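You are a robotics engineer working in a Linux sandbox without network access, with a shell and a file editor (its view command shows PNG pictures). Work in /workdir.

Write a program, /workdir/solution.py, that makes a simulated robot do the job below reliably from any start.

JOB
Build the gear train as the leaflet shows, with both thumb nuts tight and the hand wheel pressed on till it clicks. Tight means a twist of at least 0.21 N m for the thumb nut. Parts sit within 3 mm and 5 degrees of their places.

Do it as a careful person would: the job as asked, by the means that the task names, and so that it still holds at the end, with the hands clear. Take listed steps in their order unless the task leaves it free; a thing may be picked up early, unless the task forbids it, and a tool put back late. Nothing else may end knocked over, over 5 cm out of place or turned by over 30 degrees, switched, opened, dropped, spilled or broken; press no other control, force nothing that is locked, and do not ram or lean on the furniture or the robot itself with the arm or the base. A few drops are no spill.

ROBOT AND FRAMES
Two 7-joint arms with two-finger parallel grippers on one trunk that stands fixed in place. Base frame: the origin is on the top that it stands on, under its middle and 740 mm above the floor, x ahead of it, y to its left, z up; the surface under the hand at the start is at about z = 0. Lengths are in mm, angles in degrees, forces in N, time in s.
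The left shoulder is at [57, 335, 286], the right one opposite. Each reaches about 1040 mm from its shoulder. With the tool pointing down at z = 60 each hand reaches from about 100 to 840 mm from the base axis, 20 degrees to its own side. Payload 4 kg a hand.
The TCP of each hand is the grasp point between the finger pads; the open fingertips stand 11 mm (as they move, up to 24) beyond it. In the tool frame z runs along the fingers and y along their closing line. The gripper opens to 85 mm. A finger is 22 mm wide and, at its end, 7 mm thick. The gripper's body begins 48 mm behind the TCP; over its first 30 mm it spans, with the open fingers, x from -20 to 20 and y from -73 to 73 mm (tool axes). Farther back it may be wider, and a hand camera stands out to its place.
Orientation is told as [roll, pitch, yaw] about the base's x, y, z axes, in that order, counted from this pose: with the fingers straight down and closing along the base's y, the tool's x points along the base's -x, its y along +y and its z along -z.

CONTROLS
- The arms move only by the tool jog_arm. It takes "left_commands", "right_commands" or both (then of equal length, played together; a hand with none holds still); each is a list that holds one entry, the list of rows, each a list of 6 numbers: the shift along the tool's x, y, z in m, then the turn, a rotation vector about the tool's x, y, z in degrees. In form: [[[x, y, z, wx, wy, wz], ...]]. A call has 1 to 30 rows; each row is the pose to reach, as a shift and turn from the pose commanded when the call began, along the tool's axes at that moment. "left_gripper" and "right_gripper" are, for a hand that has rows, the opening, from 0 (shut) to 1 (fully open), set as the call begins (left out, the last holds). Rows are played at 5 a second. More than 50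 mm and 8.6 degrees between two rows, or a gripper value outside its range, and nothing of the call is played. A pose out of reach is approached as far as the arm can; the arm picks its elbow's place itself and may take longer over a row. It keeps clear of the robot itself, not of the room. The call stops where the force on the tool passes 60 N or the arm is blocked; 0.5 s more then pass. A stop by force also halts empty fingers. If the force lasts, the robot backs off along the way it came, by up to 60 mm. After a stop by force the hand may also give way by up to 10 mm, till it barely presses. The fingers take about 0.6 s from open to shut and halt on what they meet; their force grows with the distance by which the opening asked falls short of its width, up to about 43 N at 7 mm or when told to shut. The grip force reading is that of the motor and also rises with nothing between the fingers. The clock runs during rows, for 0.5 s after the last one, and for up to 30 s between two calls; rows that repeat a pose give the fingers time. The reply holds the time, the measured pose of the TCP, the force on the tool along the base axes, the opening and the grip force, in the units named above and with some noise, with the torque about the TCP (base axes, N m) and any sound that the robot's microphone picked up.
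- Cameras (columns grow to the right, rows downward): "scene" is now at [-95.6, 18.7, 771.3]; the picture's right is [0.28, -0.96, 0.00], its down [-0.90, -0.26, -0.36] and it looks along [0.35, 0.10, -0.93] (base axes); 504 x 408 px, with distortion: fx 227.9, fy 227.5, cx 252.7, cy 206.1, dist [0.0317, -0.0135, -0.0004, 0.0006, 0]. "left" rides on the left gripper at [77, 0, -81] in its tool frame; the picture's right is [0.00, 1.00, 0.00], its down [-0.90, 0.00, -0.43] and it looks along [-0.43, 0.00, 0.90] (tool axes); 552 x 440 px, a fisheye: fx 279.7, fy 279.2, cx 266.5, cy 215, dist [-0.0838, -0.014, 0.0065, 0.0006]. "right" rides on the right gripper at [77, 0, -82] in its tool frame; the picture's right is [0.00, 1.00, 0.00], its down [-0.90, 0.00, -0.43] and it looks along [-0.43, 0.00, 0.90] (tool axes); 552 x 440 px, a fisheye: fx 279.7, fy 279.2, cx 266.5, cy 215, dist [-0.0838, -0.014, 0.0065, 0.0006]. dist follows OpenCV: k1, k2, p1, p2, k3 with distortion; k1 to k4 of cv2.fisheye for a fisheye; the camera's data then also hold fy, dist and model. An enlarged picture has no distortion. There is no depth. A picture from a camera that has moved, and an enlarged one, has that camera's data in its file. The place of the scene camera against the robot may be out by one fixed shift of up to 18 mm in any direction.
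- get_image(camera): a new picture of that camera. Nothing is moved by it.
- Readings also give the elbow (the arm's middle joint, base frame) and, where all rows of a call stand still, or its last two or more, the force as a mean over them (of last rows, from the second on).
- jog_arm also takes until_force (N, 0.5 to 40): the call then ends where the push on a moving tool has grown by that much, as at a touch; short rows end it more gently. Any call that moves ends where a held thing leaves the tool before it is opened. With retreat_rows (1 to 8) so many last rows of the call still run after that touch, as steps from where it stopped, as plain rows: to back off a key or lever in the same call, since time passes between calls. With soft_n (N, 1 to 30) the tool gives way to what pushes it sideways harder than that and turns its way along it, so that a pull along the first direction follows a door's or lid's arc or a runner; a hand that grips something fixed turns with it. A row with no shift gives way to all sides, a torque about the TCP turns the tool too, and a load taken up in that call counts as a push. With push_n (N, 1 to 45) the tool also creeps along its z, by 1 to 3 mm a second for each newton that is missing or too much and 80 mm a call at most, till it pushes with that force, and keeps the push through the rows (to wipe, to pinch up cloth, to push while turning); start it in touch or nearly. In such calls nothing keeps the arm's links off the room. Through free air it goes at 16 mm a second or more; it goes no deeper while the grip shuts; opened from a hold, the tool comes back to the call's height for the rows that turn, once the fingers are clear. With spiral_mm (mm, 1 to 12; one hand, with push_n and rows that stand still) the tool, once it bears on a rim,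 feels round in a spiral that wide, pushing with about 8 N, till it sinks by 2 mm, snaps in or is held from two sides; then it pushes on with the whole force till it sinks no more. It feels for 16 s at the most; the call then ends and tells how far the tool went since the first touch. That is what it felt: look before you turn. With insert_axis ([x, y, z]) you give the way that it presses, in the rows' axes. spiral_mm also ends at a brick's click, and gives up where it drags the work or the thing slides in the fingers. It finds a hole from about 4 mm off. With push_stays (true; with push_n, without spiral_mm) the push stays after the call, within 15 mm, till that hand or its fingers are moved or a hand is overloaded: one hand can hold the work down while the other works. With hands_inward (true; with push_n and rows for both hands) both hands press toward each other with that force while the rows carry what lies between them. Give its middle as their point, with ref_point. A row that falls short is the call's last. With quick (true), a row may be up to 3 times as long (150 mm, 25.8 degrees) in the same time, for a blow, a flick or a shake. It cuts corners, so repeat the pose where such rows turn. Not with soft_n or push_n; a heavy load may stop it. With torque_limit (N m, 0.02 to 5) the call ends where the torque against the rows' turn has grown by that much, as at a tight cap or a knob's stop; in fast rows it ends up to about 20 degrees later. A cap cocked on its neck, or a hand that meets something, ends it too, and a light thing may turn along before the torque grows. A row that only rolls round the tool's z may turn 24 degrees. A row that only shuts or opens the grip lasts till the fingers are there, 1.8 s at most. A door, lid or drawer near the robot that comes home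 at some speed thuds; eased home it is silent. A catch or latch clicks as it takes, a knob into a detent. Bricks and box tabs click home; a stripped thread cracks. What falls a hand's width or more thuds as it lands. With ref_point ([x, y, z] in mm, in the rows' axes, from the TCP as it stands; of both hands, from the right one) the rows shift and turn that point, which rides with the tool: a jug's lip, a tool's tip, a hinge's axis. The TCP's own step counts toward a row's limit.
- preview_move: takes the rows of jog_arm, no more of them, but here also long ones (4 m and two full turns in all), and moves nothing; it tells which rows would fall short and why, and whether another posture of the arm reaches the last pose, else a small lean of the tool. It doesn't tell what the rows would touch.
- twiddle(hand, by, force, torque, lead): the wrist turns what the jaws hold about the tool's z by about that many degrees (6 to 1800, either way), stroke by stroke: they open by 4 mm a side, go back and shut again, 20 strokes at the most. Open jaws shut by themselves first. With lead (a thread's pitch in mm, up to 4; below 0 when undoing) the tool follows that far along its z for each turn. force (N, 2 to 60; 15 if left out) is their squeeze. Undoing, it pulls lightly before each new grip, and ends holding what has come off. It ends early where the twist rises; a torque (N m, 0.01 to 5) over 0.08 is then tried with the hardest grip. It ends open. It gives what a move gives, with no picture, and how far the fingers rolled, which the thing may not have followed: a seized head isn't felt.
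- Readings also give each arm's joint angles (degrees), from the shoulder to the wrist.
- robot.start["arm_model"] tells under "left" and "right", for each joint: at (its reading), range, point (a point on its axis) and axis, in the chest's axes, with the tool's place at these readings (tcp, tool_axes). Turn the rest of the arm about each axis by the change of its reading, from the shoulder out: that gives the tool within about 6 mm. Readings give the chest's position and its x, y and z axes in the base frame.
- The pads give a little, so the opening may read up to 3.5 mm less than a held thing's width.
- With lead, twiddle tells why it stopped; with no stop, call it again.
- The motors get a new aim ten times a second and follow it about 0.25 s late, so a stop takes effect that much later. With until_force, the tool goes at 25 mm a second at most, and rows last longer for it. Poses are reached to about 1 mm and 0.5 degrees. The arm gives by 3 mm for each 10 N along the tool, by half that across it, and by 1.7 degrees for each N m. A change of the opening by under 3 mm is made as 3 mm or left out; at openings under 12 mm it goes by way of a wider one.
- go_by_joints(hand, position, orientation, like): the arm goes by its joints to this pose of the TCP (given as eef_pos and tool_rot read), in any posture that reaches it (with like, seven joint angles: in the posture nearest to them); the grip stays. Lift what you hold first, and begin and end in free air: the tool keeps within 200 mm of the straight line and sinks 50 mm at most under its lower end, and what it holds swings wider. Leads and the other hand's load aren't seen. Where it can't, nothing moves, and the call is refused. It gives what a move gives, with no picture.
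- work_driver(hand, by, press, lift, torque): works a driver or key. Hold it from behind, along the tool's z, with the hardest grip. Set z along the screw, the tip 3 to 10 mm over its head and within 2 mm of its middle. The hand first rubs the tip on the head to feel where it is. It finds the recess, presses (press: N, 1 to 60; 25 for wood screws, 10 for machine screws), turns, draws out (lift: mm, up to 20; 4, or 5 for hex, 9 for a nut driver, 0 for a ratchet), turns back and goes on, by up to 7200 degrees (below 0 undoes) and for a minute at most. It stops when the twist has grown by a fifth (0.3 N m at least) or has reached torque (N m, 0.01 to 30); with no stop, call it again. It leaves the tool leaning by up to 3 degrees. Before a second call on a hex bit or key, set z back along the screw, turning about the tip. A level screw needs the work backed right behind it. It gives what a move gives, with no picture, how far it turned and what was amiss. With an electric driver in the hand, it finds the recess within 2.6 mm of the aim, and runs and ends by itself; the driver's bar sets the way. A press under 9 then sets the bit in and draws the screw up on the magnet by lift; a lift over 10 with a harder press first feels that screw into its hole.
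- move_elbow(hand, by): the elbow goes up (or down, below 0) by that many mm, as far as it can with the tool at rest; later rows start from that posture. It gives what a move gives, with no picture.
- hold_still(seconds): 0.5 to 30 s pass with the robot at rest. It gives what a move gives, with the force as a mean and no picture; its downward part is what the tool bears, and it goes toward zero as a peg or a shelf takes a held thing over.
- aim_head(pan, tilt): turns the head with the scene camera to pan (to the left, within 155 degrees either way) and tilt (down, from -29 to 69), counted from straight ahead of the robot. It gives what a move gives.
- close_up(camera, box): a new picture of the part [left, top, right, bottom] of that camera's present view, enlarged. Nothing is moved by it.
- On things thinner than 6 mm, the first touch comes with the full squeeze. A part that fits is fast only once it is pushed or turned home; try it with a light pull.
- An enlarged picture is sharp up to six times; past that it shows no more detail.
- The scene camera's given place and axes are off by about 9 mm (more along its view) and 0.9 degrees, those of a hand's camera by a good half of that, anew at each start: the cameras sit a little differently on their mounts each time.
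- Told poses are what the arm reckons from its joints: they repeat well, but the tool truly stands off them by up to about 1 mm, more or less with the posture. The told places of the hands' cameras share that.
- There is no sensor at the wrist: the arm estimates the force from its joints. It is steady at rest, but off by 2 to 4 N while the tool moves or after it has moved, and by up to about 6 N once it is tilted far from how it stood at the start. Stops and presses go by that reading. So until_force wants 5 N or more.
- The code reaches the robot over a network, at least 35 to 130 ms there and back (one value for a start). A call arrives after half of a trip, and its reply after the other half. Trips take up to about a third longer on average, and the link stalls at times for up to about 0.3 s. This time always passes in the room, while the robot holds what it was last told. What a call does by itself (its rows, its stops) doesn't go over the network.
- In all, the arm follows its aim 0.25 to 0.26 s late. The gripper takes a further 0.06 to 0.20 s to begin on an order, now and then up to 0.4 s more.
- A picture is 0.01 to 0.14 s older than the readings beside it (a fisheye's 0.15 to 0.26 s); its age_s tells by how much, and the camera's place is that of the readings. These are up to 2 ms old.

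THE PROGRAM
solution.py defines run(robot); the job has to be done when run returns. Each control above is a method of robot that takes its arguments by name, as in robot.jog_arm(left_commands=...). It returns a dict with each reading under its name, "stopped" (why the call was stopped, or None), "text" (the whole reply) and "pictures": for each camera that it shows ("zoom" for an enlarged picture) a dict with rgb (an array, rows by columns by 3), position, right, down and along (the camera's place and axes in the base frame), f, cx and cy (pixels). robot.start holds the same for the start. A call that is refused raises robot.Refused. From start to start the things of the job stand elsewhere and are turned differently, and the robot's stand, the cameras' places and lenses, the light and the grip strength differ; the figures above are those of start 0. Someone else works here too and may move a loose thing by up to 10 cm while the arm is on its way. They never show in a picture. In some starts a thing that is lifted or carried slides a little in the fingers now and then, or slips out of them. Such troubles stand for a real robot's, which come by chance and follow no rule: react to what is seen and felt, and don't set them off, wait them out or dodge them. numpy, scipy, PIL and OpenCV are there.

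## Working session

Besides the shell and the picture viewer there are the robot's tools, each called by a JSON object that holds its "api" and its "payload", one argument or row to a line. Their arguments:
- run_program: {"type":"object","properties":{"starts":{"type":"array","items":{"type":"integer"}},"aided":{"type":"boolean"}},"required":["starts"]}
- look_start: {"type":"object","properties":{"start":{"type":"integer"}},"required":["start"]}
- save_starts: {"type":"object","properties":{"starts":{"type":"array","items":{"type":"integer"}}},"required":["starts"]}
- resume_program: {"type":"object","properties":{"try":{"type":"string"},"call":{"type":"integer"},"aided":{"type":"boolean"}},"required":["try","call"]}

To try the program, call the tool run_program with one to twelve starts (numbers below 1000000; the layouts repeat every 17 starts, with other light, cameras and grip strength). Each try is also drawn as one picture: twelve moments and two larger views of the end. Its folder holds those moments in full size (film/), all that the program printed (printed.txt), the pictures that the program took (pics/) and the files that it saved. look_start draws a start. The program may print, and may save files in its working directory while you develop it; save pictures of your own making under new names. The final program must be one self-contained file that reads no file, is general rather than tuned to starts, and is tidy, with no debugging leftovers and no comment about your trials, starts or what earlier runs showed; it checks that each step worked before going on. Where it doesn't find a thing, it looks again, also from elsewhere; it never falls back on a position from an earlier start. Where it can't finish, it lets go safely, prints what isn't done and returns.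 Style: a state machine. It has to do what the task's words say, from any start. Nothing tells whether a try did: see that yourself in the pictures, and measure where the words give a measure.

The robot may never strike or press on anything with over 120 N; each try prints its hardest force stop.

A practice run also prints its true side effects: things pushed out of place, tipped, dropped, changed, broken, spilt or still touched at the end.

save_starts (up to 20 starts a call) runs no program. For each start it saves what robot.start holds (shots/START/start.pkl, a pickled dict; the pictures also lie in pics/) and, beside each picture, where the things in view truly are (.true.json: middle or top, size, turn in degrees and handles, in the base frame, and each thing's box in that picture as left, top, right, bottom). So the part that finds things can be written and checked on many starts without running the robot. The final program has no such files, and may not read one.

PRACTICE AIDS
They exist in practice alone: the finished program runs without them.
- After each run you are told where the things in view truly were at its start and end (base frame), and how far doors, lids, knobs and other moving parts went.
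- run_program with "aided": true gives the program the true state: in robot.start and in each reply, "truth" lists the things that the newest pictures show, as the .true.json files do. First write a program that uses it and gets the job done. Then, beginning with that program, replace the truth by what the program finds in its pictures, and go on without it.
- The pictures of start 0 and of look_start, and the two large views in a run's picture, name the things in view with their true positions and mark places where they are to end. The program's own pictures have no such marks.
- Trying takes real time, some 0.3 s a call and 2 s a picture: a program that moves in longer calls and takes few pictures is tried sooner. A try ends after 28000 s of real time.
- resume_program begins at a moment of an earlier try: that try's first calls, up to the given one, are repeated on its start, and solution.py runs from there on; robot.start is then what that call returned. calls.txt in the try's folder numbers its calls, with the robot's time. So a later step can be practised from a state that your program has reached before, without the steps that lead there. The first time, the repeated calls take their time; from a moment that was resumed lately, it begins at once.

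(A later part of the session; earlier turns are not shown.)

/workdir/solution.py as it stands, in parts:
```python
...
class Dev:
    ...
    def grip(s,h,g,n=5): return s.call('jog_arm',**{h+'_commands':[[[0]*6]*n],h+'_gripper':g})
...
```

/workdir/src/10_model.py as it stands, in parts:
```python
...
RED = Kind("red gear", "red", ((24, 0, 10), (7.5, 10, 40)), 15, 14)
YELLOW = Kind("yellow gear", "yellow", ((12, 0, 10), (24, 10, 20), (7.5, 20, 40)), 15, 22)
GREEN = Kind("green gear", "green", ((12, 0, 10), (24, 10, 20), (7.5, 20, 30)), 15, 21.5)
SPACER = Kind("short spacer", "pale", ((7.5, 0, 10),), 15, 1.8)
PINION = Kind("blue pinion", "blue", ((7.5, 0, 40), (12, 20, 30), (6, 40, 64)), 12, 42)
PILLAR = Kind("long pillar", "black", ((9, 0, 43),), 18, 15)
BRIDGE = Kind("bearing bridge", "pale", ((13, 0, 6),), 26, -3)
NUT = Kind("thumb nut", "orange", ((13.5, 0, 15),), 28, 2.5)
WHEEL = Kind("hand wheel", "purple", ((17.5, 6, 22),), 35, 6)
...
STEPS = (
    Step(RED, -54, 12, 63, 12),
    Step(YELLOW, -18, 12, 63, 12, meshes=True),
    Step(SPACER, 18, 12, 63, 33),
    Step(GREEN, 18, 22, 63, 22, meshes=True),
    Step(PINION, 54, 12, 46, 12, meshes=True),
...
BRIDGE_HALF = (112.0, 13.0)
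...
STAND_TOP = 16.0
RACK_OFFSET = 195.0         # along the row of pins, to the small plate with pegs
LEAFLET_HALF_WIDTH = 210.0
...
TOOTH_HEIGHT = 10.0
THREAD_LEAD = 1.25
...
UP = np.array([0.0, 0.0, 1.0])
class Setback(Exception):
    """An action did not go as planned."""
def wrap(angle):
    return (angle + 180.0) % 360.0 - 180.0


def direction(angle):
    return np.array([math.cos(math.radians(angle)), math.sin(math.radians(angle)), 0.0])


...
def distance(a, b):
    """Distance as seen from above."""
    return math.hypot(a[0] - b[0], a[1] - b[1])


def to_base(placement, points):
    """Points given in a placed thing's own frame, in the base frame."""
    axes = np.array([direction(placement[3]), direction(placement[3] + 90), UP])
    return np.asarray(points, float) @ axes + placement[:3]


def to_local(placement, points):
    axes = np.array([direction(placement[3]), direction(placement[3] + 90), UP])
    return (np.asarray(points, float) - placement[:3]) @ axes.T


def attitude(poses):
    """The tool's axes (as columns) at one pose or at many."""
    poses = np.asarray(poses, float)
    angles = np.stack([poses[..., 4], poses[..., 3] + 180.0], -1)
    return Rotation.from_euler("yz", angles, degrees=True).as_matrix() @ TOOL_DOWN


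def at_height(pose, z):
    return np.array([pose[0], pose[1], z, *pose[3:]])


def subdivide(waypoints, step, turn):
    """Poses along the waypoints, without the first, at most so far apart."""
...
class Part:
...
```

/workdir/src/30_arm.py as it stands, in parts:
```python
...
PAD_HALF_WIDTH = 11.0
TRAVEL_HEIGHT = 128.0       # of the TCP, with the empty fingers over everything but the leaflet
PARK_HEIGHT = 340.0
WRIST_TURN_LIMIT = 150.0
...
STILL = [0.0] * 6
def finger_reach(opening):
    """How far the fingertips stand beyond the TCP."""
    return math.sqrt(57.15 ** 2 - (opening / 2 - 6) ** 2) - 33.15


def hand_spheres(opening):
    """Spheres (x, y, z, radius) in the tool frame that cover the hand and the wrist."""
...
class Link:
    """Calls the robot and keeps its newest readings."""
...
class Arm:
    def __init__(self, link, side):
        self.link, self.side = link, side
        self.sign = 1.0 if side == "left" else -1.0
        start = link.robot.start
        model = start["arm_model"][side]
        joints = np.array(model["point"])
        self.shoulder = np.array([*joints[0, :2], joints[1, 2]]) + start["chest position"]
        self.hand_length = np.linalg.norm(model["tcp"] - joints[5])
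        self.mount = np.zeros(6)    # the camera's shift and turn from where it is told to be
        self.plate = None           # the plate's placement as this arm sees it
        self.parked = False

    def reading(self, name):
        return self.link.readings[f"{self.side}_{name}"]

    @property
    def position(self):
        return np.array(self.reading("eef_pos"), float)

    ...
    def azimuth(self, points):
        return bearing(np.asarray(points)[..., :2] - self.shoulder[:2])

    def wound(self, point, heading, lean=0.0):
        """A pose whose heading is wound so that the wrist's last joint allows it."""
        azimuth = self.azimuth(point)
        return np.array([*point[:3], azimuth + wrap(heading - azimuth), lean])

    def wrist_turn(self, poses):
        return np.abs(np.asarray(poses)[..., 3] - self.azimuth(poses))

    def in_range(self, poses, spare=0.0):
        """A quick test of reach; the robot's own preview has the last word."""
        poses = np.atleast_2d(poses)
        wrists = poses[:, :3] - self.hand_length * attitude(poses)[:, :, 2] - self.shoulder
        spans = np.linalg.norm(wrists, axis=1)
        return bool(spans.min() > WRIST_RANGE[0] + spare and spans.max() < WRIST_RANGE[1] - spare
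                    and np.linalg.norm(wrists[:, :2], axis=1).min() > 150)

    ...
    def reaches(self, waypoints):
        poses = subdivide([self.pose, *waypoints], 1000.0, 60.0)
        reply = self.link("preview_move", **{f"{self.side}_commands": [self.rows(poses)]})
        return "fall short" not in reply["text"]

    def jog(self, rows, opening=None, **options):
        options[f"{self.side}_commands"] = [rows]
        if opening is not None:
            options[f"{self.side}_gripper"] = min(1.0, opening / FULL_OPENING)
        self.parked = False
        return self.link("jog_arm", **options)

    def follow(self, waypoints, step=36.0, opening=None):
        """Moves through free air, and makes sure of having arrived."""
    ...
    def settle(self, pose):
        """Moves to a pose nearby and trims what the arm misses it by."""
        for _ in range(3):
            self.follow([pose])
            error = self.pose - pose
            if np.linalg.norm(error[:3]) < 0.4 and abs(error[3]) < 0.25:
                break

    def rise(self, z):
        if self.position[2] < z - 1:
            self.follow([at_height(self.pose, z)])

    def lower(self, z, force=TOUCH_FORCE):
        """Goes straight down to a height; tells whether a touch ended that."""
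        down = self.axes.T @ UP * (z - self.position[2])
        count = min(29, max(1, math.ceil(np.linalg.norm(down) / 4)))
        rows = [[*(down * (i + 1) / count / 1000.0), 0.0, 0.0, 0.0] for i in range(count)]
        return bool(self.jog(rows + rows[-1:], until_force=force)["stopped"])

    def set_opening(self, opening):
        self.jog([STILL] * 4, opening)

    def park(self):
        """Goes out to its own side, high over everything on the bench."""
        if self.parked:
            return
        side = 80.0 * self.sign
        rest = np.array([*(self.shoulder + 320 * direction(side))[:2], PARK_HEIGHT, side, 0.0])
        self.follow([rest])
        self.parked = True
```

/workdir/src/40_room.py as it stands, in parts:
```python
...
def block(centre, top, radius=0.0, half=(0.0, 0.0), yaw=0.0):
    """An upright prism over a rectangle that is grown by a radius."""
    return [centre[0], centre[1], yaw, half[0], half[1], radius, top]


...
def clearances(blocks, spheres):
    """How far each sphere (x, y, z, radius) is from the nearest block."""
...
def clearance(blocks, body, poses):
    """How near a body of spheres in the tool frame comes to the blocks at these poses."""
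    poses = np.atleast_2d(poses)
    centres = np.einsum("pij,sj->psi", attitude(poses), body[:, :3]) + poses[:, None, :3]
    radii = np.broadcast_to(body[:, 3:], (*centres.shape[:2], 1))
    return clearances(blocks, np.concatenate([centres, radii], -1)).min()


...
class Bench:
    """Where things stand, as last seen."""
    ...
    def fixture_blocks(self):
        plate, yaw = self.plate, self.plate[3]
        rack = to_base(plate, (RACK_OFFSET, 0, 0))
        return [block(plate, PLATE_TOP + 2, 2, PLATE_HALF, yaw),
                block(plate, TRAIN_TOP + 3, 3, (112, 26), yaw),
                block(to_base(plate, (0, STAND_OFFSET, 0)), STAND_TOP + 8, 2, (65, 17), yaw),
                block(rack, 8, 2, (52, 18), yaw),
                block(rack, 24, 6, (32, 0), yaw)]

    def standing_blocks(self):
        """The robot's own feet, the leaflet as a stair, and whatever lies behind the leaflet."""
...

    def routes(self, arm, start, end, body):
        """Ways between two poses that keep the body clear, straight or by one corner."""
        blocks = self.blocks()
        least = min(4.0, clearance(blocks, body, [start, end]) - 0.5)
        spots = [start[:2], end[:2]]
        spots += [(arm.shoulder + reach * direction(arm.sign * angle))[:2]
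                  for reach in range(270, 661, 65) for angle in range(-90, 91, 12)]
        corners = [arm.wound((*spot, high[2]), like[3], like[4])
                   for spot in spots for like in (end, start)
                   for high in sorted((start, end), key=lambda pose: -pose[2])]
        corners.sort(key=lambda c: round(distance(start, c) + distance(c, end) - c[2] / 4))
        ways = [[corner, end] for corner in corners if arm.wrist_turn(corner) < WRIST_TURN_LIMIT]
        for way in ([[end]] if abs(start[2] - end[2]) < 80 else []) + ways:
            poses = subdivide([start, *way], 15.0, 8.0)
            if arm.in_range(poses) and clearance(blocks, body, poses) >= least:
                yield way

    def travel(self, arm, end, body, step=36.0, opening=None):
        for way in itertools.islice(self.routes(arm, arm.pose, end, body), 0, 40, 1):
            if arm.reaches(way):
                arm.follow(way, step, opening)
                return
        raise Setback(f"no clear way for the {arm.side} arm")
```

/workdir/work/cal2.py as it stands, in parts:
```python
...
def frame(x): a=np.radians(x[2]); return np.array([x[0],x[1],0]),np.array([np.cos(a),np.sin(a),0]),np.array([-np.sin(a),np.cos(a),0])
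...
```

View /workdir/work/m.png

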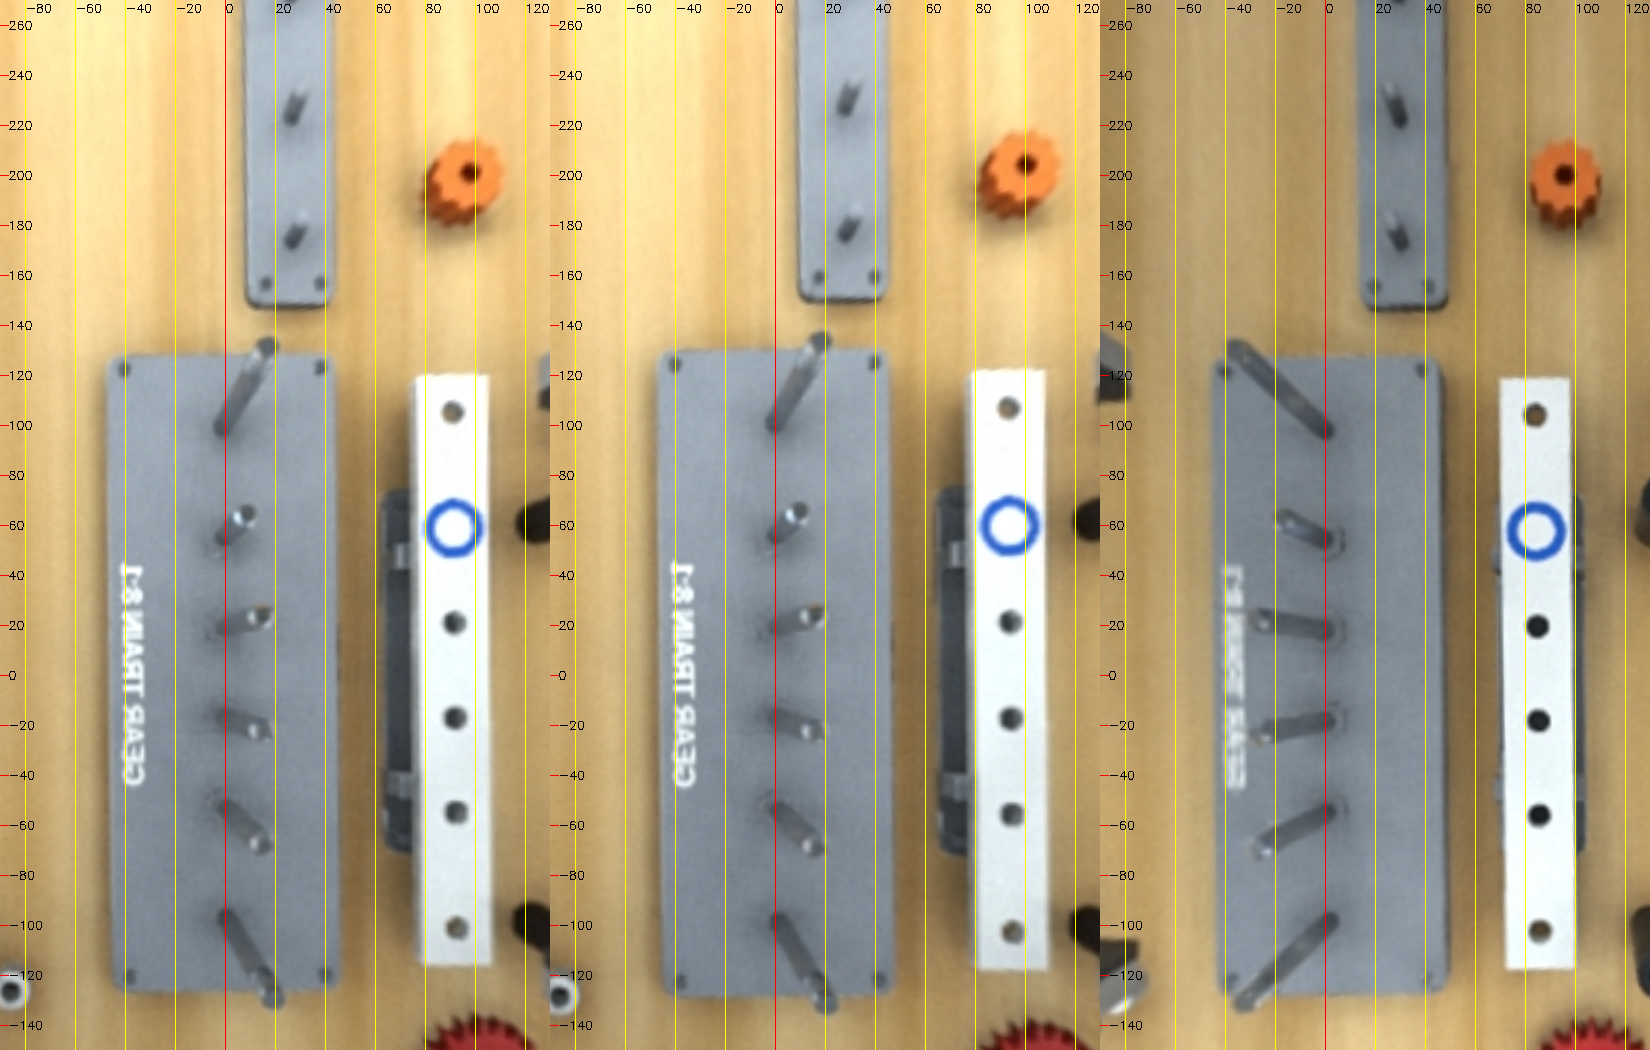

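```bash
cd /workdir/src && python3 - <<'E'
import re
s=open('10_model.py').read()
s=s.replace("RACK_OFFSET = 195.0         # along the row of pins, to the small plate with pegs","RACK_OFFSET = (220.0, 28.0, 0.0)    # of the small plate with pegs\nRACK_HALF = (71.0, 17.0)\nRACK_TOP = 6.0")
open('10_model.py','w').write(s)
s=open('40_room.py').read()
s=s.replace("to_base(plate, (RACK_OFFSET, 0, 0))","to_base(plate, RACK_OFFSET)").replace("block(rack, 8, 2, (52, 18), yaw)","block(rack, RACK_TOP + 2, 2, RACK_HALF, yaw)").replace("block(rack, 24, 6, (32, 0), yaw)","block(rack, 22, 5, (48, 0), yaw)").replace("(65, 17)","(72, 16)")
open('40_room.py','w').write(s)
E
cat > 20_view.py <<'E'
# ---------------------------------------------------------------------------- pictures


class View:
    """A picture with its camera; the mount corrects the camera's told place and axes."""

    def __init__(self, picture, mount=np.zeros(6)):
        self.picture = picture
        self.rgb = picture["rgb"]
        self.focal = np.array([picture["f"], picture.get("fy", picture["f"])])
        self.centre = np.array([picture["cx"], picture["cy"]])
        u, _, vt = np.linalg.svd([picture["right"], picture["down"], picture["along"]])
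        self.told_axes = u @ vt
        self.remount(mount)

    def remount(self, mount):
        self.position = self.picture["position"] + mount[:3] @ self.told_axes
        self.axes = Rotation.from_rotvec(mount[3:], degrees=True).as_matrix().T @ self.told_axes
        return self

    def project(self, points):
        local = (np.asarray(points, float) - self.position) @ self.axes.T
        across, depth = local[..., :2], local[..., 2:]
        if self.picture.get("model") == "fisheye":
            radius = np.linalg.norm(across, axis=-1, keepdims=True) + 1e-9
            angle = np.arctan2(radius, depth)
            bent = angle * np.polyval([*self.picture["dist"][3::-1], 1.0], angle ** 2)
            return across * bent / radius * self.focal + self.centre
        return across / np.maximum(depth, 1.0) * self.focal + self.centre

    def on_level(self, pixels, z):
        """Where the rays through pixels of an enlarged picture meet a height."""
        slopes = (np.asarray(pixels, float) - self.centre) / self.focal
        rays = slopes @ self.axes[:2] + self.axes[2]
        return self.position + rays * ((z - self.position[2]) / rays[..., 2:])


def enlarge(link, name, whole, points):
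    """An enlarged picture of the part of a camera's whole view that holds the points."""
    pixels = whole.project(points)
    size = np.array(whole.rgb.shape[1::-1])
    low, high = np.clip(pixels.min(0), 0, size - 24), np.clip(pixels.max(0), 24, size)
    box = [int(edge) for edge in (*low, *np.maximum(high, low + 24))]
    return link("close_up", camera=name, box=box)["pictures"]["zoom"]


def disc(centre, radius, count=24):
    angles = np.linspace(0, 2 * np.pi, count, endpoint=False)
    return np.asarray(centre, float) + radius * np.c_[np.cos(angles), np.sin(angles), 0 * angles]


def rectangle(half, z, count=2):
    """Points round a level rectangle, so many on each side."""
    corners = np.array([(1, 1), (-1, 1), (-1, -1), (1, -1), (1, 1)]) * half
    sides = [np.linspace(a, b, count - 1, endpoint=False) for a, b in zip(corners, corners[1:])]
    return np.c_[np.concatenate(sides), np.full(4 * (count - 1), z)]


def solids(kind):
    """The convex pieces of a part, each as points in the part's own frame."""
    if kind is BRIDGE:
        return [np.concatenate([rectangle(BRIDGE_HALF, z, 7) for z in (0, kind.height)])]
    return [np.concatenate([disc((0, 0, z), radius) for z in (bottom, top)])
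            for radius, bottom, top in kind.profile]


E
python3 - <<'E'
s=open('/workdir/src/30_arm.py').read()
s=s.replace("""        self.parked = False

    def reading""","""        self.parked = False
        self.camera = start["pictures"][side]
        self.camera_pose = self.axes.T @ np.array(
            [self.camera["position"] - self.position]
            + [self.camera[axis] for axis in ("right", "down", "along")]).T

    def reading""")
s=s.replace("""    def park(self):""","""    def look(self, points):
        \"\"\"An enlarged view of the points from the hand's camera.\"\"\"
        self.link("hold_still", seconds=0.5)
        offset, right, down, along = (self.axes @ self.camera_pose).T
        whole = dict(self.camera, position=self.position + offset, right=right, down=down,
                     along=along)
        return View(enlarge(self.link, self.side, View(whole, self.mount), points), self.mount)

    def park(self):""")
open('/workdir/src/30_arm.py','w').write(s)
E
cat > 50_plan.py <<'E'
# ---------------------------------------------------------------------------- planning

FINGER_ROOM = 16.0          # how much wider than a part the fingers open
CARRY_HEIGHT = 98.0         # of a carried part's foot
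LEANS = (0, 10, -10, 20, -20, 30, -30, 38, -38)


def hand_at(arm, kind, foot, heading, lean=0.0):
    """The hand's pose while it holds an upright part whose foot is at this point."""
    axes = attitude((0, 0, 0, heading, lean))
    toward_low_corner = -PAD_HALF_WIDTH * lean / 55.0
    height = kind.grip + (PAD_HALF_WIDTH - abs(toward_low_corner)) * abs(axes[2, 0])
    tips = np.asarray(foot[:3], float) + height * UP - toward_low_corner * axes[:, 0]
    return arm.wound(tips - finger_reach(kind.width) * axes[:, 2], heading, lean)


def loaded_hand(part, grasp):
    """The spheres of a hand that has taken the part at this pose."""
    points = np.concatenate([solid[::2] for solid in solids(part.kind)])
    held = (to_base(part.placement, points) - grasp[:3]) @ attitude(grasp)
    return np.vstack([hand_spheres(part.kind.width), np.c_[held, np.full(len(held), 2.0)]])


def raised(pose, foot):
    """The pose that lifts a part from this foot to the carrying height."""
    return at_height(pose, pose[2] + CARRY_HEIGHT - foot[2])


@dataclass
class Plan:
    arm: Arm
    heading: float          # at the grasp
    lean: float
    goal_heading: float
    spot: np.ndarray = None     # where the part is set down on its way; None: on its pin


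class Planner:
    """Chooses the arm and the grasp, and a free spot where no grasp leads straight to the pin."""

    def __init__(self, bench):
        self.bench = bench

    def room_at(self, arm, pose, kind, blocks):
        """The room that the open hand has on its way down to a pose; below 0 if it has none."""
        way = subdivide([at_height(pose, TRAVEL_HEIGHT + 20), pose], 20.0, 8.0)
        if arm.wrist_turn(pose) > WRIST_TURN_LIMIT or not arm.in_range(way):
            return -1.0
        body = hand_spheres(kind.width + FINGER_ROOM)
        if clearance([block((0, 0), 0, 1e4)], body[body[:, 3] > 10], pose) < 5:
            return -1.0
        return clearance(blocks, body, way)

    def holds(self, arm, part, leans):
        """The clear poses for holding a part where it stands, the most relaxed first."""
        blocks = self.bench.blocks(without=part)
        options = []
        for lean in leans:
            for turn in range(0, 360, 180 if part.kind is BRIDGE else 15):
                pose = hand_at(arm, part.kind, part.foot, part.yaw + turn, lean)
                room = self.room_at(arm, pose, part.kind, blocks)
                if room > 0:
                    cost = arm.wrist_turn(pose) / 15 + abs(lean) - min(room, 14.0)
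                    options.append((cost, pose))
        return [pose for _, pose in sorted(options, key=lambda option: option[0])]

    def seat_holds(self, arm, step):
        """The clear poses for holding a part on its pin, with the fingers across the row."""
        if arm.plate is None:
            return []
        foot = to_base(arm.plate, (step.station, 0, step.let_go))
        blocks = self.bench.standing_blocks()
        poses = [hand_at(arm, step.kind, foot, arm.plate[3] + turn) for turn in (0, 180)]
        return sorted((pose for pose in poses if self.room_at(arm, pose, step.kind, blocks) > 0),
                      key=arm.wrist_turn)

    def free_spots(self, part, step):
        """Upright places for a part from which some arm can take it straight to its pin."""
        bench = self.bench
        blocks = bench.blocks(without=part)
        placers = [arm for arm in bench.arms if self.seat_holds(arm, step)]
        options = []
        for along, across in itertools.product(range(-330, 331, 30), range(-240, 121, 30)):
            spot = Part(part.kind, to_base(bench.plate, (along, across, 0)), bench.plate[3])
            rim = to_base(spot.placement, np.concatenate(solids(part.kind)))
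            room = clearances(blocks, np.c_[rim, np.zeros(len(rim))]).min()
            handy = any(arm.in_range(hand_at(arm, part.kind, spot.foot, 0), spare=35)
                        for arm in placers)
            aside = min(distance(spot.foot, post) for post in
                        [(0, 0)] + [arm.shoulder for arm in bench.arms])
            if room > 22 and handy and aside > 165 and bench.is_bare(spot.foot):
                cost = distance(spot.foot, part.foot) / 10 + math.hypot(along, across) / 20
                options.append((cost - min(room, 50), spot))
        return [spot for _, spot in sorted(options, key=lambda option: option[0])]

    def leads_to(self, arm, part, grasp, goal, foot):
        """Whether the arm can go from where it is to the grasp, and on to the goal."""
        bench = self.bench
        hover = at_height(grasp, max(TRAVEL_HEIGHT, raised(grasp, part.foot)[2]))
        opened = hand_spheres(part.kind.width + FINGER_ROOM)
        for there in itertools.islice(bench.routes(arm, arm.pose, hover, opened), 2):
            if arm.reaches([*there, grasp]):
                carries = bench.routes(arm, raised(grasp, part.foot), raised(goal, foot),
                                       loaded_hand(part, grasp), without=part)
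                return any(arm.reaches([*there, raised(grasp, part.foot), *carry, goal])
                           for carry in itertools.islice(carries, 2))
        return False

    def straight_to_pin(self, arm, part, step):
        for grasp in self.holds(arm, part, (0,))[:6]:
            for goal in self.seat_holds(arm, step):
                turn = goal[3] - arm.plate[3] - (grasp[3] - part.yaw)
                if part.kind is BRIDGE and abs(wrap(turn)) > 90:
                    continue
                self.bench.give_way_to(arm)
                if self.leads_to(arm, part, grasp, goal, (0, 0, step.let_go)):
                    return Plan(arm, grasp[3], 0.0, goal[3])
        return None

    def spot_holds(self, arm, part, step, grasp):
        """Free spots, each with the pose that sets the part down there from this grasp."""
        for spot in self.free_spots(part, step):
            for goal in self.holds(arm, spot, (grasp[4],)):
                turn = goal[3] - spot.yaw - (grasp[3] - part.yaw)
                if part.kind is not BRIDGE or abs(wrap(turn)) < 90:
                    yield spot.foot, goal
                    break

    def by_way_of_spot(self, arm, part, step):
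        for grasp in self.holds(arm, part, LEANS)[:30]:
            self.bench.give_way_to(arm)
            for spot, goal in itertools.islice(self.spot_holds(arm, part, step, grasp), 1):
                if self.leads_to(arm, part, grasp, goal, spot):
                    return Plan(arm, grasp[3], grasp[4], goal[3], spot)
        return None

    def plan(self, part, step):
        pin = to_base(self.bench.plate, (step.station, 0, 0))

        def strain(arm):
            stretch = max(abs(distance(point, arm.shoulder) - 470) for point in (part.foot, pin))
            return stretch + 40 * arm.parked

        for way in (self.straight_to_pin, self.by_way_of_spot):
            for arm in sorted(self.bench.arms, key=strain):
                plan = way(arm, part, step)
                if plan:
                    return plan
        raise Setback(f"no arm can take the {part.kind.name}")


E
python3 - <<'E'
s=open('/workdir/src/40_room.py').read()
s=s.replace("""    def routes(self, arm, start, end, body):""","""    def give_way_to(self, arm):
        for other in self.arms:
            if other is not arm and not other.parked:
                other.rise(TRAVEL_HEIGHT)
                self.travel(other, other.rest)
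                other.parked = True

    def is_bare(self, point):
        return True

    def routes(self, arm, start, end, body, without=None):""")
s=s.replace("""        blocks = self.blocks()
        least""","""        blocks = self.blocks(without)
        least""")
s=s.replace("""    def travel(self, arm, end, body, step=36.0, opening=None):
        for way in itertools.islice(self.routes(arm, arm.pose, end, body), 0, 40, 1):""","""    def travel(self, arm, end, body=None, step=36.0, opening=None):
        if body is None:
            body = np.vstack([hand_spheres(width) for width in (arm.opening, opening or 0)])
        for way in itertools.islice(self.routes(arm, arm.pose, end, body), 30):""")
open('/workdir/src/40_room.py','w').write(s)
s=open('/workdir/src/30_arm.py').read()
i=s.index("    def park(self):")
s=s[:i].rstrip()+"\n\n\n"
s=s.replace("""        self.parked = False
        self.camera =""","""        self.rest = np.array([*(self.shoulder + 320 * direction(80 * self.sign))[:2],
                              PARK_HEIGHT, 80 * self.sign, 0.0])
        self.parked = False
        self.camera =""")
open('/workdir/src/30_arm.py','w').write(s)
E
cat > 70_task.py <<'E'
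# ---------------------------------------------------------------------------- the job

TRIES_PER_STEP = 8
MESH_TURNS = (12, -12, 6, -6, 18, 0, -15, 9, -3, 15, -9, 3)
NUT_TORQUE = 0.3


class Builder:
    """The state machine: each state is a method that returns the next one."""

    def __init__(self, robot):
        self.link = Link(robot)
        self.arms = [Arm(self.link, side) for side in ("left", "right")]
        self.bench = Bench(self.arms)
        self.eyes = Eyes(self.link, self.bench)
        self.planner = Planner(self.bench)
        self.steps = list(STEPS)
        self.tries = 0
        self.part = None
        self.plan = None
        self.grip = None

    @property
    def step(self):
        return self.steps[0]

    @property
    def arm(self):
        return self.plan.arm

    def run(self):
        state = self.survey
        while state:
            try:
                state = state()
            except Setback as setback:
                print(f"{self.step.kind.name}: {setback}")
                state = self.recover

    def survey(self):
        for arm in self.arms:
            arm.rise(PARK_HEIGHT)
        for arm in self.arms:
            arm.follow([arm.rest])
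            arm.parked = True
        self.eyes.survey()
        return self.calibrate

    def calibrate(self):
        for arm in self.arms:
            self.eyes.calibrate(arm)
        return self.find

    def find(self):
        if not self.steps:
            return self.finish
        self.part = self.eyes.find(self.step.kind)
        return self.choose_grasp

    def choose_grasp(self):
        self.plan = self.planner.plan(self.part, self.step)
        return self.approach

    def grasp_pose(self):
        return hand_at(self.arm, self.part.kind, self.part.foot, self.plan.heading, self.plan.lean)

    def approach(self):
        arm, part = self.arm, self.part
        hover = at_height(self.grasp_pose(), TRAVEL_HEIGHT)
        self.bench.travel(arm, hover, opening=part.kind.width + FINGER_ROOM)
        for height in (hover[2], self.grasp_pose()[2] + part.kind.height - part.kind.grip + 12):
            arm.follow([at_height(self.grasp_pose(), height)])
            before = part.foot
            if not self.eyes.confirm(arm, part):
                raise Setback("it is no longer where it was")
            if distance(before, part.foot) > 8:
                arm.rise(TRAVEL_HEIGHT)
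                return self.choose_grasp
        return self.grasp

    def grasp(self):
        arm, part = self.arm, self.part
        pose = self.grasp_pose()
        arm.settle(at_height(pose, arm.position[2]))
        if arm.lower(pose[2]):
            raise Setback("the fingers met something on the way down")
        arm.settle(pose)
        arm.set_opening(0)
        if abs(arm.opening - part.kind.width) > 3.5:
            raise Setback(f"the fingers closed to {arm.opening} mm")
        self.grip = pose
        self.bench.parts.remove(part)
        arm.follow([at_height(pose, pose[2] + 20), raised(pose, part.foot)], step=20)
        self.eyes.check_hold(arm, part, pose)
        return self.carry

    def hold_at(self, foot):
        return hand_at(self.arm, self.part.kind, foot, self.plan.goal_heading, self.plan.lean)

    def on_pin(self, z):
        return self.hold_at(to_base(self.arm.plate, (self.step.station, 0, z)))

    def foot_height(self):
        return self.arm.position[2] - self.on_pin(0)[2]

    def carry(self):
        spot = self.plan.spot
        end = self.on_pin(CARRY_HEIGHT) if spot is None else raised(self.hold_at(spot), spot)
        self.bench.travel(self.arm, end, loaded_hand(self.part, self.grip), step=28)
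        return self.seat if spot is None else self.set_down

    def set_down(self):
        arm, part, spot = self.arm, self.part, self.plan.spot
        pose = self.hold_at(spot)
        arm.follow([at_height(pose, pose[2] + 15)], step=20)
        arm.lower(pose[2] - 3)
        self.bench.parts.append(Part(part.kind, spot, part.yaw + pose[3] - self.grip[3]))
        self.let_go()
        return self.find

    def let_go(self):
        self.arm.set_opening(self.part.kind.width + FINGER_ROOM - 2)
        self.grip = None
        self.arm.rise(TRAVEL_HEIGHT)

    def seat(self):
        arm, step = self.arm, self.step
        arm.settle(self.on_pin(step.entry + 5))
        self.eyes.check_hold(arm, self.part, self.grip)
        turns = iter(MESH_TURNS)
        for _ in range(len(MESH_TURNS) + 4):
            arm.lower(self.on_pin(step.let_go - 1)[2])
            gap = self.foot_height() - step.let_go
            if gap < 1.5:
                break
            if step.meshes and gap < TOOTH_HEIGHT + 2:
                clear = at_height(arm.pose, self.on_pin(step.let_go + TOOTH_HEIGHT + 1.5)[2])
                turned = np.array([*clear[:3], self.on_pin(0)[3] + next(turns, 0), 0.0])
                arm.follow([clear, turned])
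            else:
                arm.jog([STILL] * 5, push_n=10, spiral_mm=3)
        return {NUT: self.tighten, WHEEL: self.press}.get(step.kind, self.inspect)

    def tighten(self):
        for _ in range(6):
            reply = self.link("twiddle", hand=self.arm.side, by=1800, force=15, torque=NUT_TORQUE,
                              lead=THREAD_LEAD)
            if reply["stopped"]:
                break
        return self.inspect

    def press(self):
        arm = self.arm
        self.let_go()
        arm.set_opening(0)
        top = self.step.seat + WHEEL.height + finger_reach(0)
        arm.settle(at_height(self.on_pin(0), top + 5))
        arm.lower(top - 2)
        arm.jog([STILL] * 15, push_n=45)
        return self.inspect

    def inspect(self):
        if self.grip is not None:
            self.let_go()
        self.arm.rise(TRAVEL_HEIGHT)
        self.eyes.check_seat(self.arm, self.step)
        self.steps.pop(0)
        self.tries = 0
        return self.find

    def recover(self):
        self.tries += 1
        for arm in self.arms:
            if not arm.parked:
                if self.grip is not None:
                    arm.set_opening(self.part.kind.width + FINGER_ROOM)
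                arm.rise(TRAVEL_HEIGHT)
        self.grip = None
        if self.tries >= 3:
            return self.finish
        self.eyes.refresh()
        return self.find

    def finish(self):
        self.bench.give_way_to(None)
        if self.steps:
            print("Not done:", ", ".join(step.kind.name for step in self.steps))
        return None


def run(robot):
    Builder(robot).run()
E
mkdir -p ../dev; cat > ../dev/log.py <<'E'

# ======== dev logging
import pickle, time as _time
np.set_printoptions(precision=1,suppress=True,linewidth=200)
LOG=[]; DET=open('detail.txt','w'); CUR={}
def det(*a): print(*a,file=DET); DET.flush()
_call=Link.__call__
def _logged(self,control,**k):
    r=_call(self,control,**k); b=CUR.get('b')
    st=CUR.get('state','')
    if control=='preview_move':
        if 'fall short' in r['text']: det('     preview',r['text'][:170])
        return r
    if control in('close_up','get_image'):
        for n,p in r['pictures'].items():
            LOG.append(dict(state=st,tag=CUR.get('tag'),cam=k['camera'],pic=p,truth=r.get('truth'),read={a:v for a,v in self.readings.items() if a not in('pictures','truth','text')},step=len(STEPS)-len(b.steps),grip=b.grip,kind=b.part.kind.name if b.part else None))
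        CUR['n']=CUR.get('n',0)+1
        return r
    CUR['n']=CUR.get('n',0)+1
    side='left' if 'left_commands' in k else 'right' if 'right_commands' in k else k.get('hand')
    if side:
        arm=[a for a in b.arms if a.side==side][0]; s=''
        if b.part is not None and r.get('truth'):
            c=[t for t in r['truth'] if t['name']==b.part.kind.name]
            if c:
                t=min(c,key=lambda t:np.linalg.norm(np.array(t['centre'])-arm.position)); v=arm.axes.T@(np.array(t['centre'])-arm.position)
                s=f"| {t['centre']} rel {v} tilt {t['tilt']} z {t['foot_top_z']}"
                if b.grip is not None and st in('carry','grasp','set_down','seat') and arm.opening<b.part.kind.width+4:
                    if CUR.get('g') is not b.grip: CUR['g']=b.grip; CUR['v']=v
                    if np.linalg.norm(v-CUR['v'])>2 or (t['tilt']>3 and st!='seat'): s+=' !!SLIDE'; CUR['v']=v
        ex=[x[:90] for x in r['text'].split('\n') if not x.startswith(('left_','right_','chest','head pan','time')) and 'allow' not in x and 'stopped in' not in x]
        opts={a:v for a,v in k.items() if 'commands' not in a and a!='hand'}
        det(f"  {CUR['n']} {r['time']} {side[0]} {arm.pose} w{arm.opening} F{np.array(r[side+'_wrist_force'])}",opts or '',(r['stopped'] or '')[-150:-60] if control=='jog_arm' and 'commanded' in (r['stopped'] or '') else r['stopped'] or '',ex or '',s)
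    return r
Link.__call__=_logged
def _wrap(name):
    f=getattr(Builder,name)
    def g(self):
        CUR['b']=self; CUR['state']=name; det(name.upper(),self.steps[0].kind.name if self.steps else '', 'cpu',round(_time.process_time()))
        try: r=f(self)
        except Setback as e: det('SETBACK',e); raise
        if name=='choose_grasp':
            p=self.plan; det('  plan',p.arm.side,self.part.foot,round(p.heading),p.lean,round(p.goal_heading),p.spot)
            if p.spot is not None: print('relay',self.part.kind.name,p.arm.side,p.lean)
        return r
    setattr(Builder,name,g)
for _n in STATES: 
    if hasattr(Builder,_n): _wrap(_n)
_run=run
def run(robot):
    try: _run(robot)
    finally:
        pickle.dump(LOG,open('log.pkl','wb')); det('END cpu',_time.process_time())
E
cat > ../dev/aid.py <<'E'

# ======== aided eyes
KINDS={k.name:k for k in (RED,YELLOW,GREEN,SPACER,PINION,PILLAR,BRIDGE,NUT,WHEEL)}
class Eyes:
    def __init__(s,link,bench): s.link=link; s.bench=bench
    def take(s,truth):
        b=s.bench
        for t in truth or []:
            if t['name']=='leaflet': b.leaflet=np.array([*(np.array([*t['centre'][:2],0])-96.5*direction(t['yaw']+90)),t['yaw']])
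            if t['name']=='bearing bridge' and b.plate is None: b.plate=np.array([*(np.array([*t['centre'][:2],0])-85*direction(t['yaw']+90)),t['yaw']])
        for t in truth or []:
            if t['name'] in KINDS:
                f=np.array([*t['centre'][:2],t['foot_top_z'][0]]); l=to_local(b.plate,f)
                if abs(l[0])<115 and abs(l[1])<10: continue
                k=KINDS[t['name']]; same=[p for p in b.parts if p.kind is k]
                near=[p for p in same if distance(p.foot,f)<20]
                if near or (same and k not in(NUT,PILLAR)): p=(near or same)[0]; p.foot=f; p.yaw=t['yaw'] if k is BRIDGE else 0
                else: b.parts.append(Part(k,f,t['yaw'] if k is BRIDGE else 0))
                if t['tilt']>5: print('TILTED',t)
    def survey(s):
        CUR['tag']='survey'
        s.link('aim_head',pan=0,tilt=66); s.link('hold_still',seconds=0.5)
        r=s.link('get_image',camera='scene'); whole=View(r['pictures']['scene']); T=list(s.link.robot.start['truth'])+list(r['truth']); s.take(T)
        for x,y in itertools.product((130,460),(-370,0,370)):
            enlarge(s.link,'scene',whole,rectangle((200,215),0)+(x,y,0))
    def refresh(s):
        CUR['tag']='refresh'
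        s.bench.give_way_to(None); s.link('hold_still',seconds=1); r=s.link('get_image',camera='scene'); k=CUR['b'].step.kind
        if any(t['name']==k.name for t in r['truth']): s.bench.parts=[p for p in s.bench.parts if p.kind is not k]
        print('REFRESH',[t for t in r['truth'] if t['name']==k.name]); s.take(r['truth'])
    def calibrate(s,arm):
        CUR['tag']='cal'; b=s.bench; mid=to_base(b.plate,(0,35,0)); n=0
        for turn,z in ((-120,128),(-60,190),(0,128),(60,190),(120,128)):
            h=arm.azimuth(mid)+turn; pose=arm.wound(mid-35*direction(h)+z*UP,h)
            if not arm.in_range(pose) or arm.wrist_turn(pose)>150 or clearance(b.blocks(),hand_spheres(85),pose)<15: det('  cal pose skipped',turn); continue
            b.give_way_to(arm)
            try: b.travel(arm,pose,opening=85)
            except Setback as e: det('  cal',e); continue
            arm.look(to_base(b.plate,rectangle((140,80),10,5)+(0,28,0))); n+=1
            if turn==0: s.link('get_image',camera=arm.side)
        arm.plate=b.plate.copy()
    def find(s,kind):
        c=[p for p in s.bench.parts if p.kind is kind]
        if not c: raise Setback('not found')
        pin=to_base(s.bench.plate,(CUR['b'].step.station,0,0))
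        return min(c,key=lambda p:distance(p.foot,pin))
    def confirm(s,arm,part):
        CUR['tag']='confirm'; high=arm.position[2]>120
        arm.look(np.concatenate([to_base(part.placement,x) for x in solids(part.kind)]+[disc(part.foot,110 if high else 40)]))
        c=[t for t in LOG[-1]['truth'] if t['name']==part.kind.name and distance(t['centre'],part.foot)<110]
        if not c: det('   unseen by truth'); return True
        t=min(c,key=lambda t:distance(t['centre'],part.foot))
        if distance(t['centre'],part.foot)>2: print('MOVED',part.kind.name,part.foot,t['centre'],'hand z',arm.position[2])
        part.foot=np.array([*t['centre'][:2],t['foot_top_z'][0]])
        if part.kind is BRIDGE: part.yaw=t['yaw']
        return True
    def check_hold(s,arm,part,grip):
        CUR['tag']='hold'
        pts=loaded_hand(part,grip)[len(hand_spheres(10)):,:3]@arm.axes.T+arm.position
        arm.look(np.concatenate([pts+d for d in np.vstack([np.eye(3),-np.eye(3)])*15]))
        if arm.opening<part.kind.width-5: raise Setback('it slipped out')
    def check_seat(s,arm,step):
        CUR['tag']='seat'; f=to_base(arm.plate,(step.station,0,step.seat))
        arm.look(np.concatenate([disc(f,120 if step.kind is BRIDGE else 45),disc(f+UP*step.kind.height,30)]))
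        c=[t for t in LOG[-1]['truth'] if t['name']==step.kind.name and distance(t['centre'],f)<10]
        det('   seated?',c)
        if not c or abs(c[0]['foot_top_z'][0]-step.seat)>1.1 or c[0]['tilt']>2: print('BAD SEAT',step.kind.name,[(t['foot_top_z'],t['tilt']) for t in c])
STATES='survey calibrate find choose_grasp approach grasp carry set_down seat tighten press inspect recover finish'.split()
E
cat > ../mk.sh <<'E'
#!/bin/bash
# mk.sh aid | log | final
cd /workdir
case $1 in
 aid) cat src/[1-5]*.py src/7*.py dev/aid.py dev/log.py > solution.py;;
 log) cat src/*.py dev/states.py dev/log.py $2 > solution.py;;
 final) cat src/*.py > solution.py;;
esac
python3 -m pyflakes solution.py 2>/dev/null | head; python3 -c "import ast;ast.parse(open('/workdir/solution.py').read())"; wc -l solution.py
E
chmod +x ../mk.sh; ../mk.sh aid
```

```text
973 solution.py
```

{"api": "run_program", "payload": {
  "starts": [47],
  "aided": true
}}

```text
start 47: the program did not end by itself; ended at 6758 s after 28690 calls; force stops 0; side effects: none; picture: runs/011_start47/film.png
truly, at the start (base frame, mm): red gear middle [413.0, 397.0, 20.0], turned -112.0 degrees; yellow gear middle [524.0, 175.0, 20.0], turned -134.0 degrees; green gear middle [425.0, 261.0, 15.0], turned 136.0 degrees; short spacer middle [497.0, 238.0, 5.0], turned -7.0 degrees; blue pinion middle [107.0, -203.0, 32.0], turned -163.0 degrees; long pillar middle [267.0, -60.0, 21.0], turned 31.0 degrees; long pillar middle [144.0, -152.0, 21.0], turned -119.0 degrees; bearing bridge middle [361.0, 64.0, 19.0], turned -135.0 degrees; thumb nut middle [226.0, -97.0, 8.0], turned -119.0 degrees; thumb nut middle [123.0, 34.0, 8.0], turned -50.0 degrees; hand wheel middle [196.0, 163.0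, 11.0], turned -32.0 degrees; leaflet middle [417.0, -105.0, 133.0], turned -137.0 degrees; cordless heat gun power switch middle [694.0, -314.0, 195.0], turned to -12.0 degrees (shut -12.0, open 12.0); cordless heat gun middle [675.0, -355.0, 99.0], turned -115.0 degrees
truly, at the end (base frame, mm): red gear middle [413.0, 397.0, 20.0], turned -112.0 degrees; yellow gear middle [524.0, 175.0, 20.0], turned -134.0 degrees; green gear middle [425.0, 261.0, 15.0], turned 136.0 degrees; short spacer middle [497.0, 238.0, 5.0], turned -7.0 degrees; blue pinion middle [107.0, -203.0, 32.0], turned -163.0 degrees; long pillar middle [267.0, -60.0, 21.0], turned 31.0 degrees; long pillar middle [144.0, -152.0, 21.0], turned -119.0 degrees; bearing bridge middle [361.0, 64.0, 19.0], turned -135.0 degrees; thumb nut middle [226.0, -97.0, 8.0], turned -119.0 degrees; thumb nut middle [123.0, 34.0, 8.0], turned -50.0 degrees; hand wheel middle [196.0, 163.0, 11.0], turned -32.0 degrees; leaflet middle [417.0, -105.0, 133.0], turned -137.0 degrees
truly, parts that move: cordless heat gun power switch turns from -12 (shut) to 12 (open) degrees: -12 at the start, -12 to -12 on the way, -12 at the end
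ed gear: no clear way for the right arm
red gear: no clear way for the right arm
red gear: no clear way for the right arm
red gear: no clear way for the right arm
red gear: no clear way for the right arm
red gear: no clear way for the right arm
red gear: no clear way for the right arm
red gear: no clear way for the right arm
red gear: no clear way for the right arm
red gear: no clear way for the right arm
red gear: no clear way for the right arm
red gear: no clear way for the right arm
red gear: no clear way for the right arm
red gear: no clear way for the right arm
red gear: no clear way for the right arm
red gear: no clear way for the right arm
red gear: no clear way for the right arm
red gear: no clear way for the right arm
red gear: no clear way for the right arm
red gear: no clear way for the right arm
red gear: no clear way for the right arm
red gear: no clear way for the right arm
red gear: no clear way for the right arm
red gear: no clear way for the right arm
red gear: no clear way for the right arm
red gear: no clear way for the right arm
red gear: no clear way for the right arm
red gear: no clear way for the right arm
red gear: no clear way for the right arm
red gear: no clear way for the right arm
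red gear: no clear way for the right arm
red gear: no clear way for the right arm
red gear: no clear way for the right arm
red gear: no clear way for the right arm
red gear: no clear way for the right arm
red gear: no clear way for the right arm
red gear: no clear way for the right arm
red gear: no clear way for the right arm
red gear: no clear way for the right arm
red gear: no clear way for the right arm
red gear: no clear way for the right arm
red gear: no clear way for the right arm
red gear: no clear way for the right arm
red gear: no clear way for the right arm
red gear: no clear way for the right arm
red gear: no clear way for the right arm
red gear: no clear way for the right arm
red gear: no clear way for the right arm
red gear: no clear way for the right arm
red gear: no clear way for the right arm
red gear: no clear way for the right arm
red gear: no clear way for the right arm
red gear: no clear way for the right arm
red gear: no clear way for the right arm
red gear: no clear way for the right arm
red gear: no clear way for the right arm
red gear: no clear way for the right arm
red gear: no clear way for the right arm
red gear: no clear way for the right arm
red gear: no clear way for the right arm
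red gear: no clear way for the right arm
```

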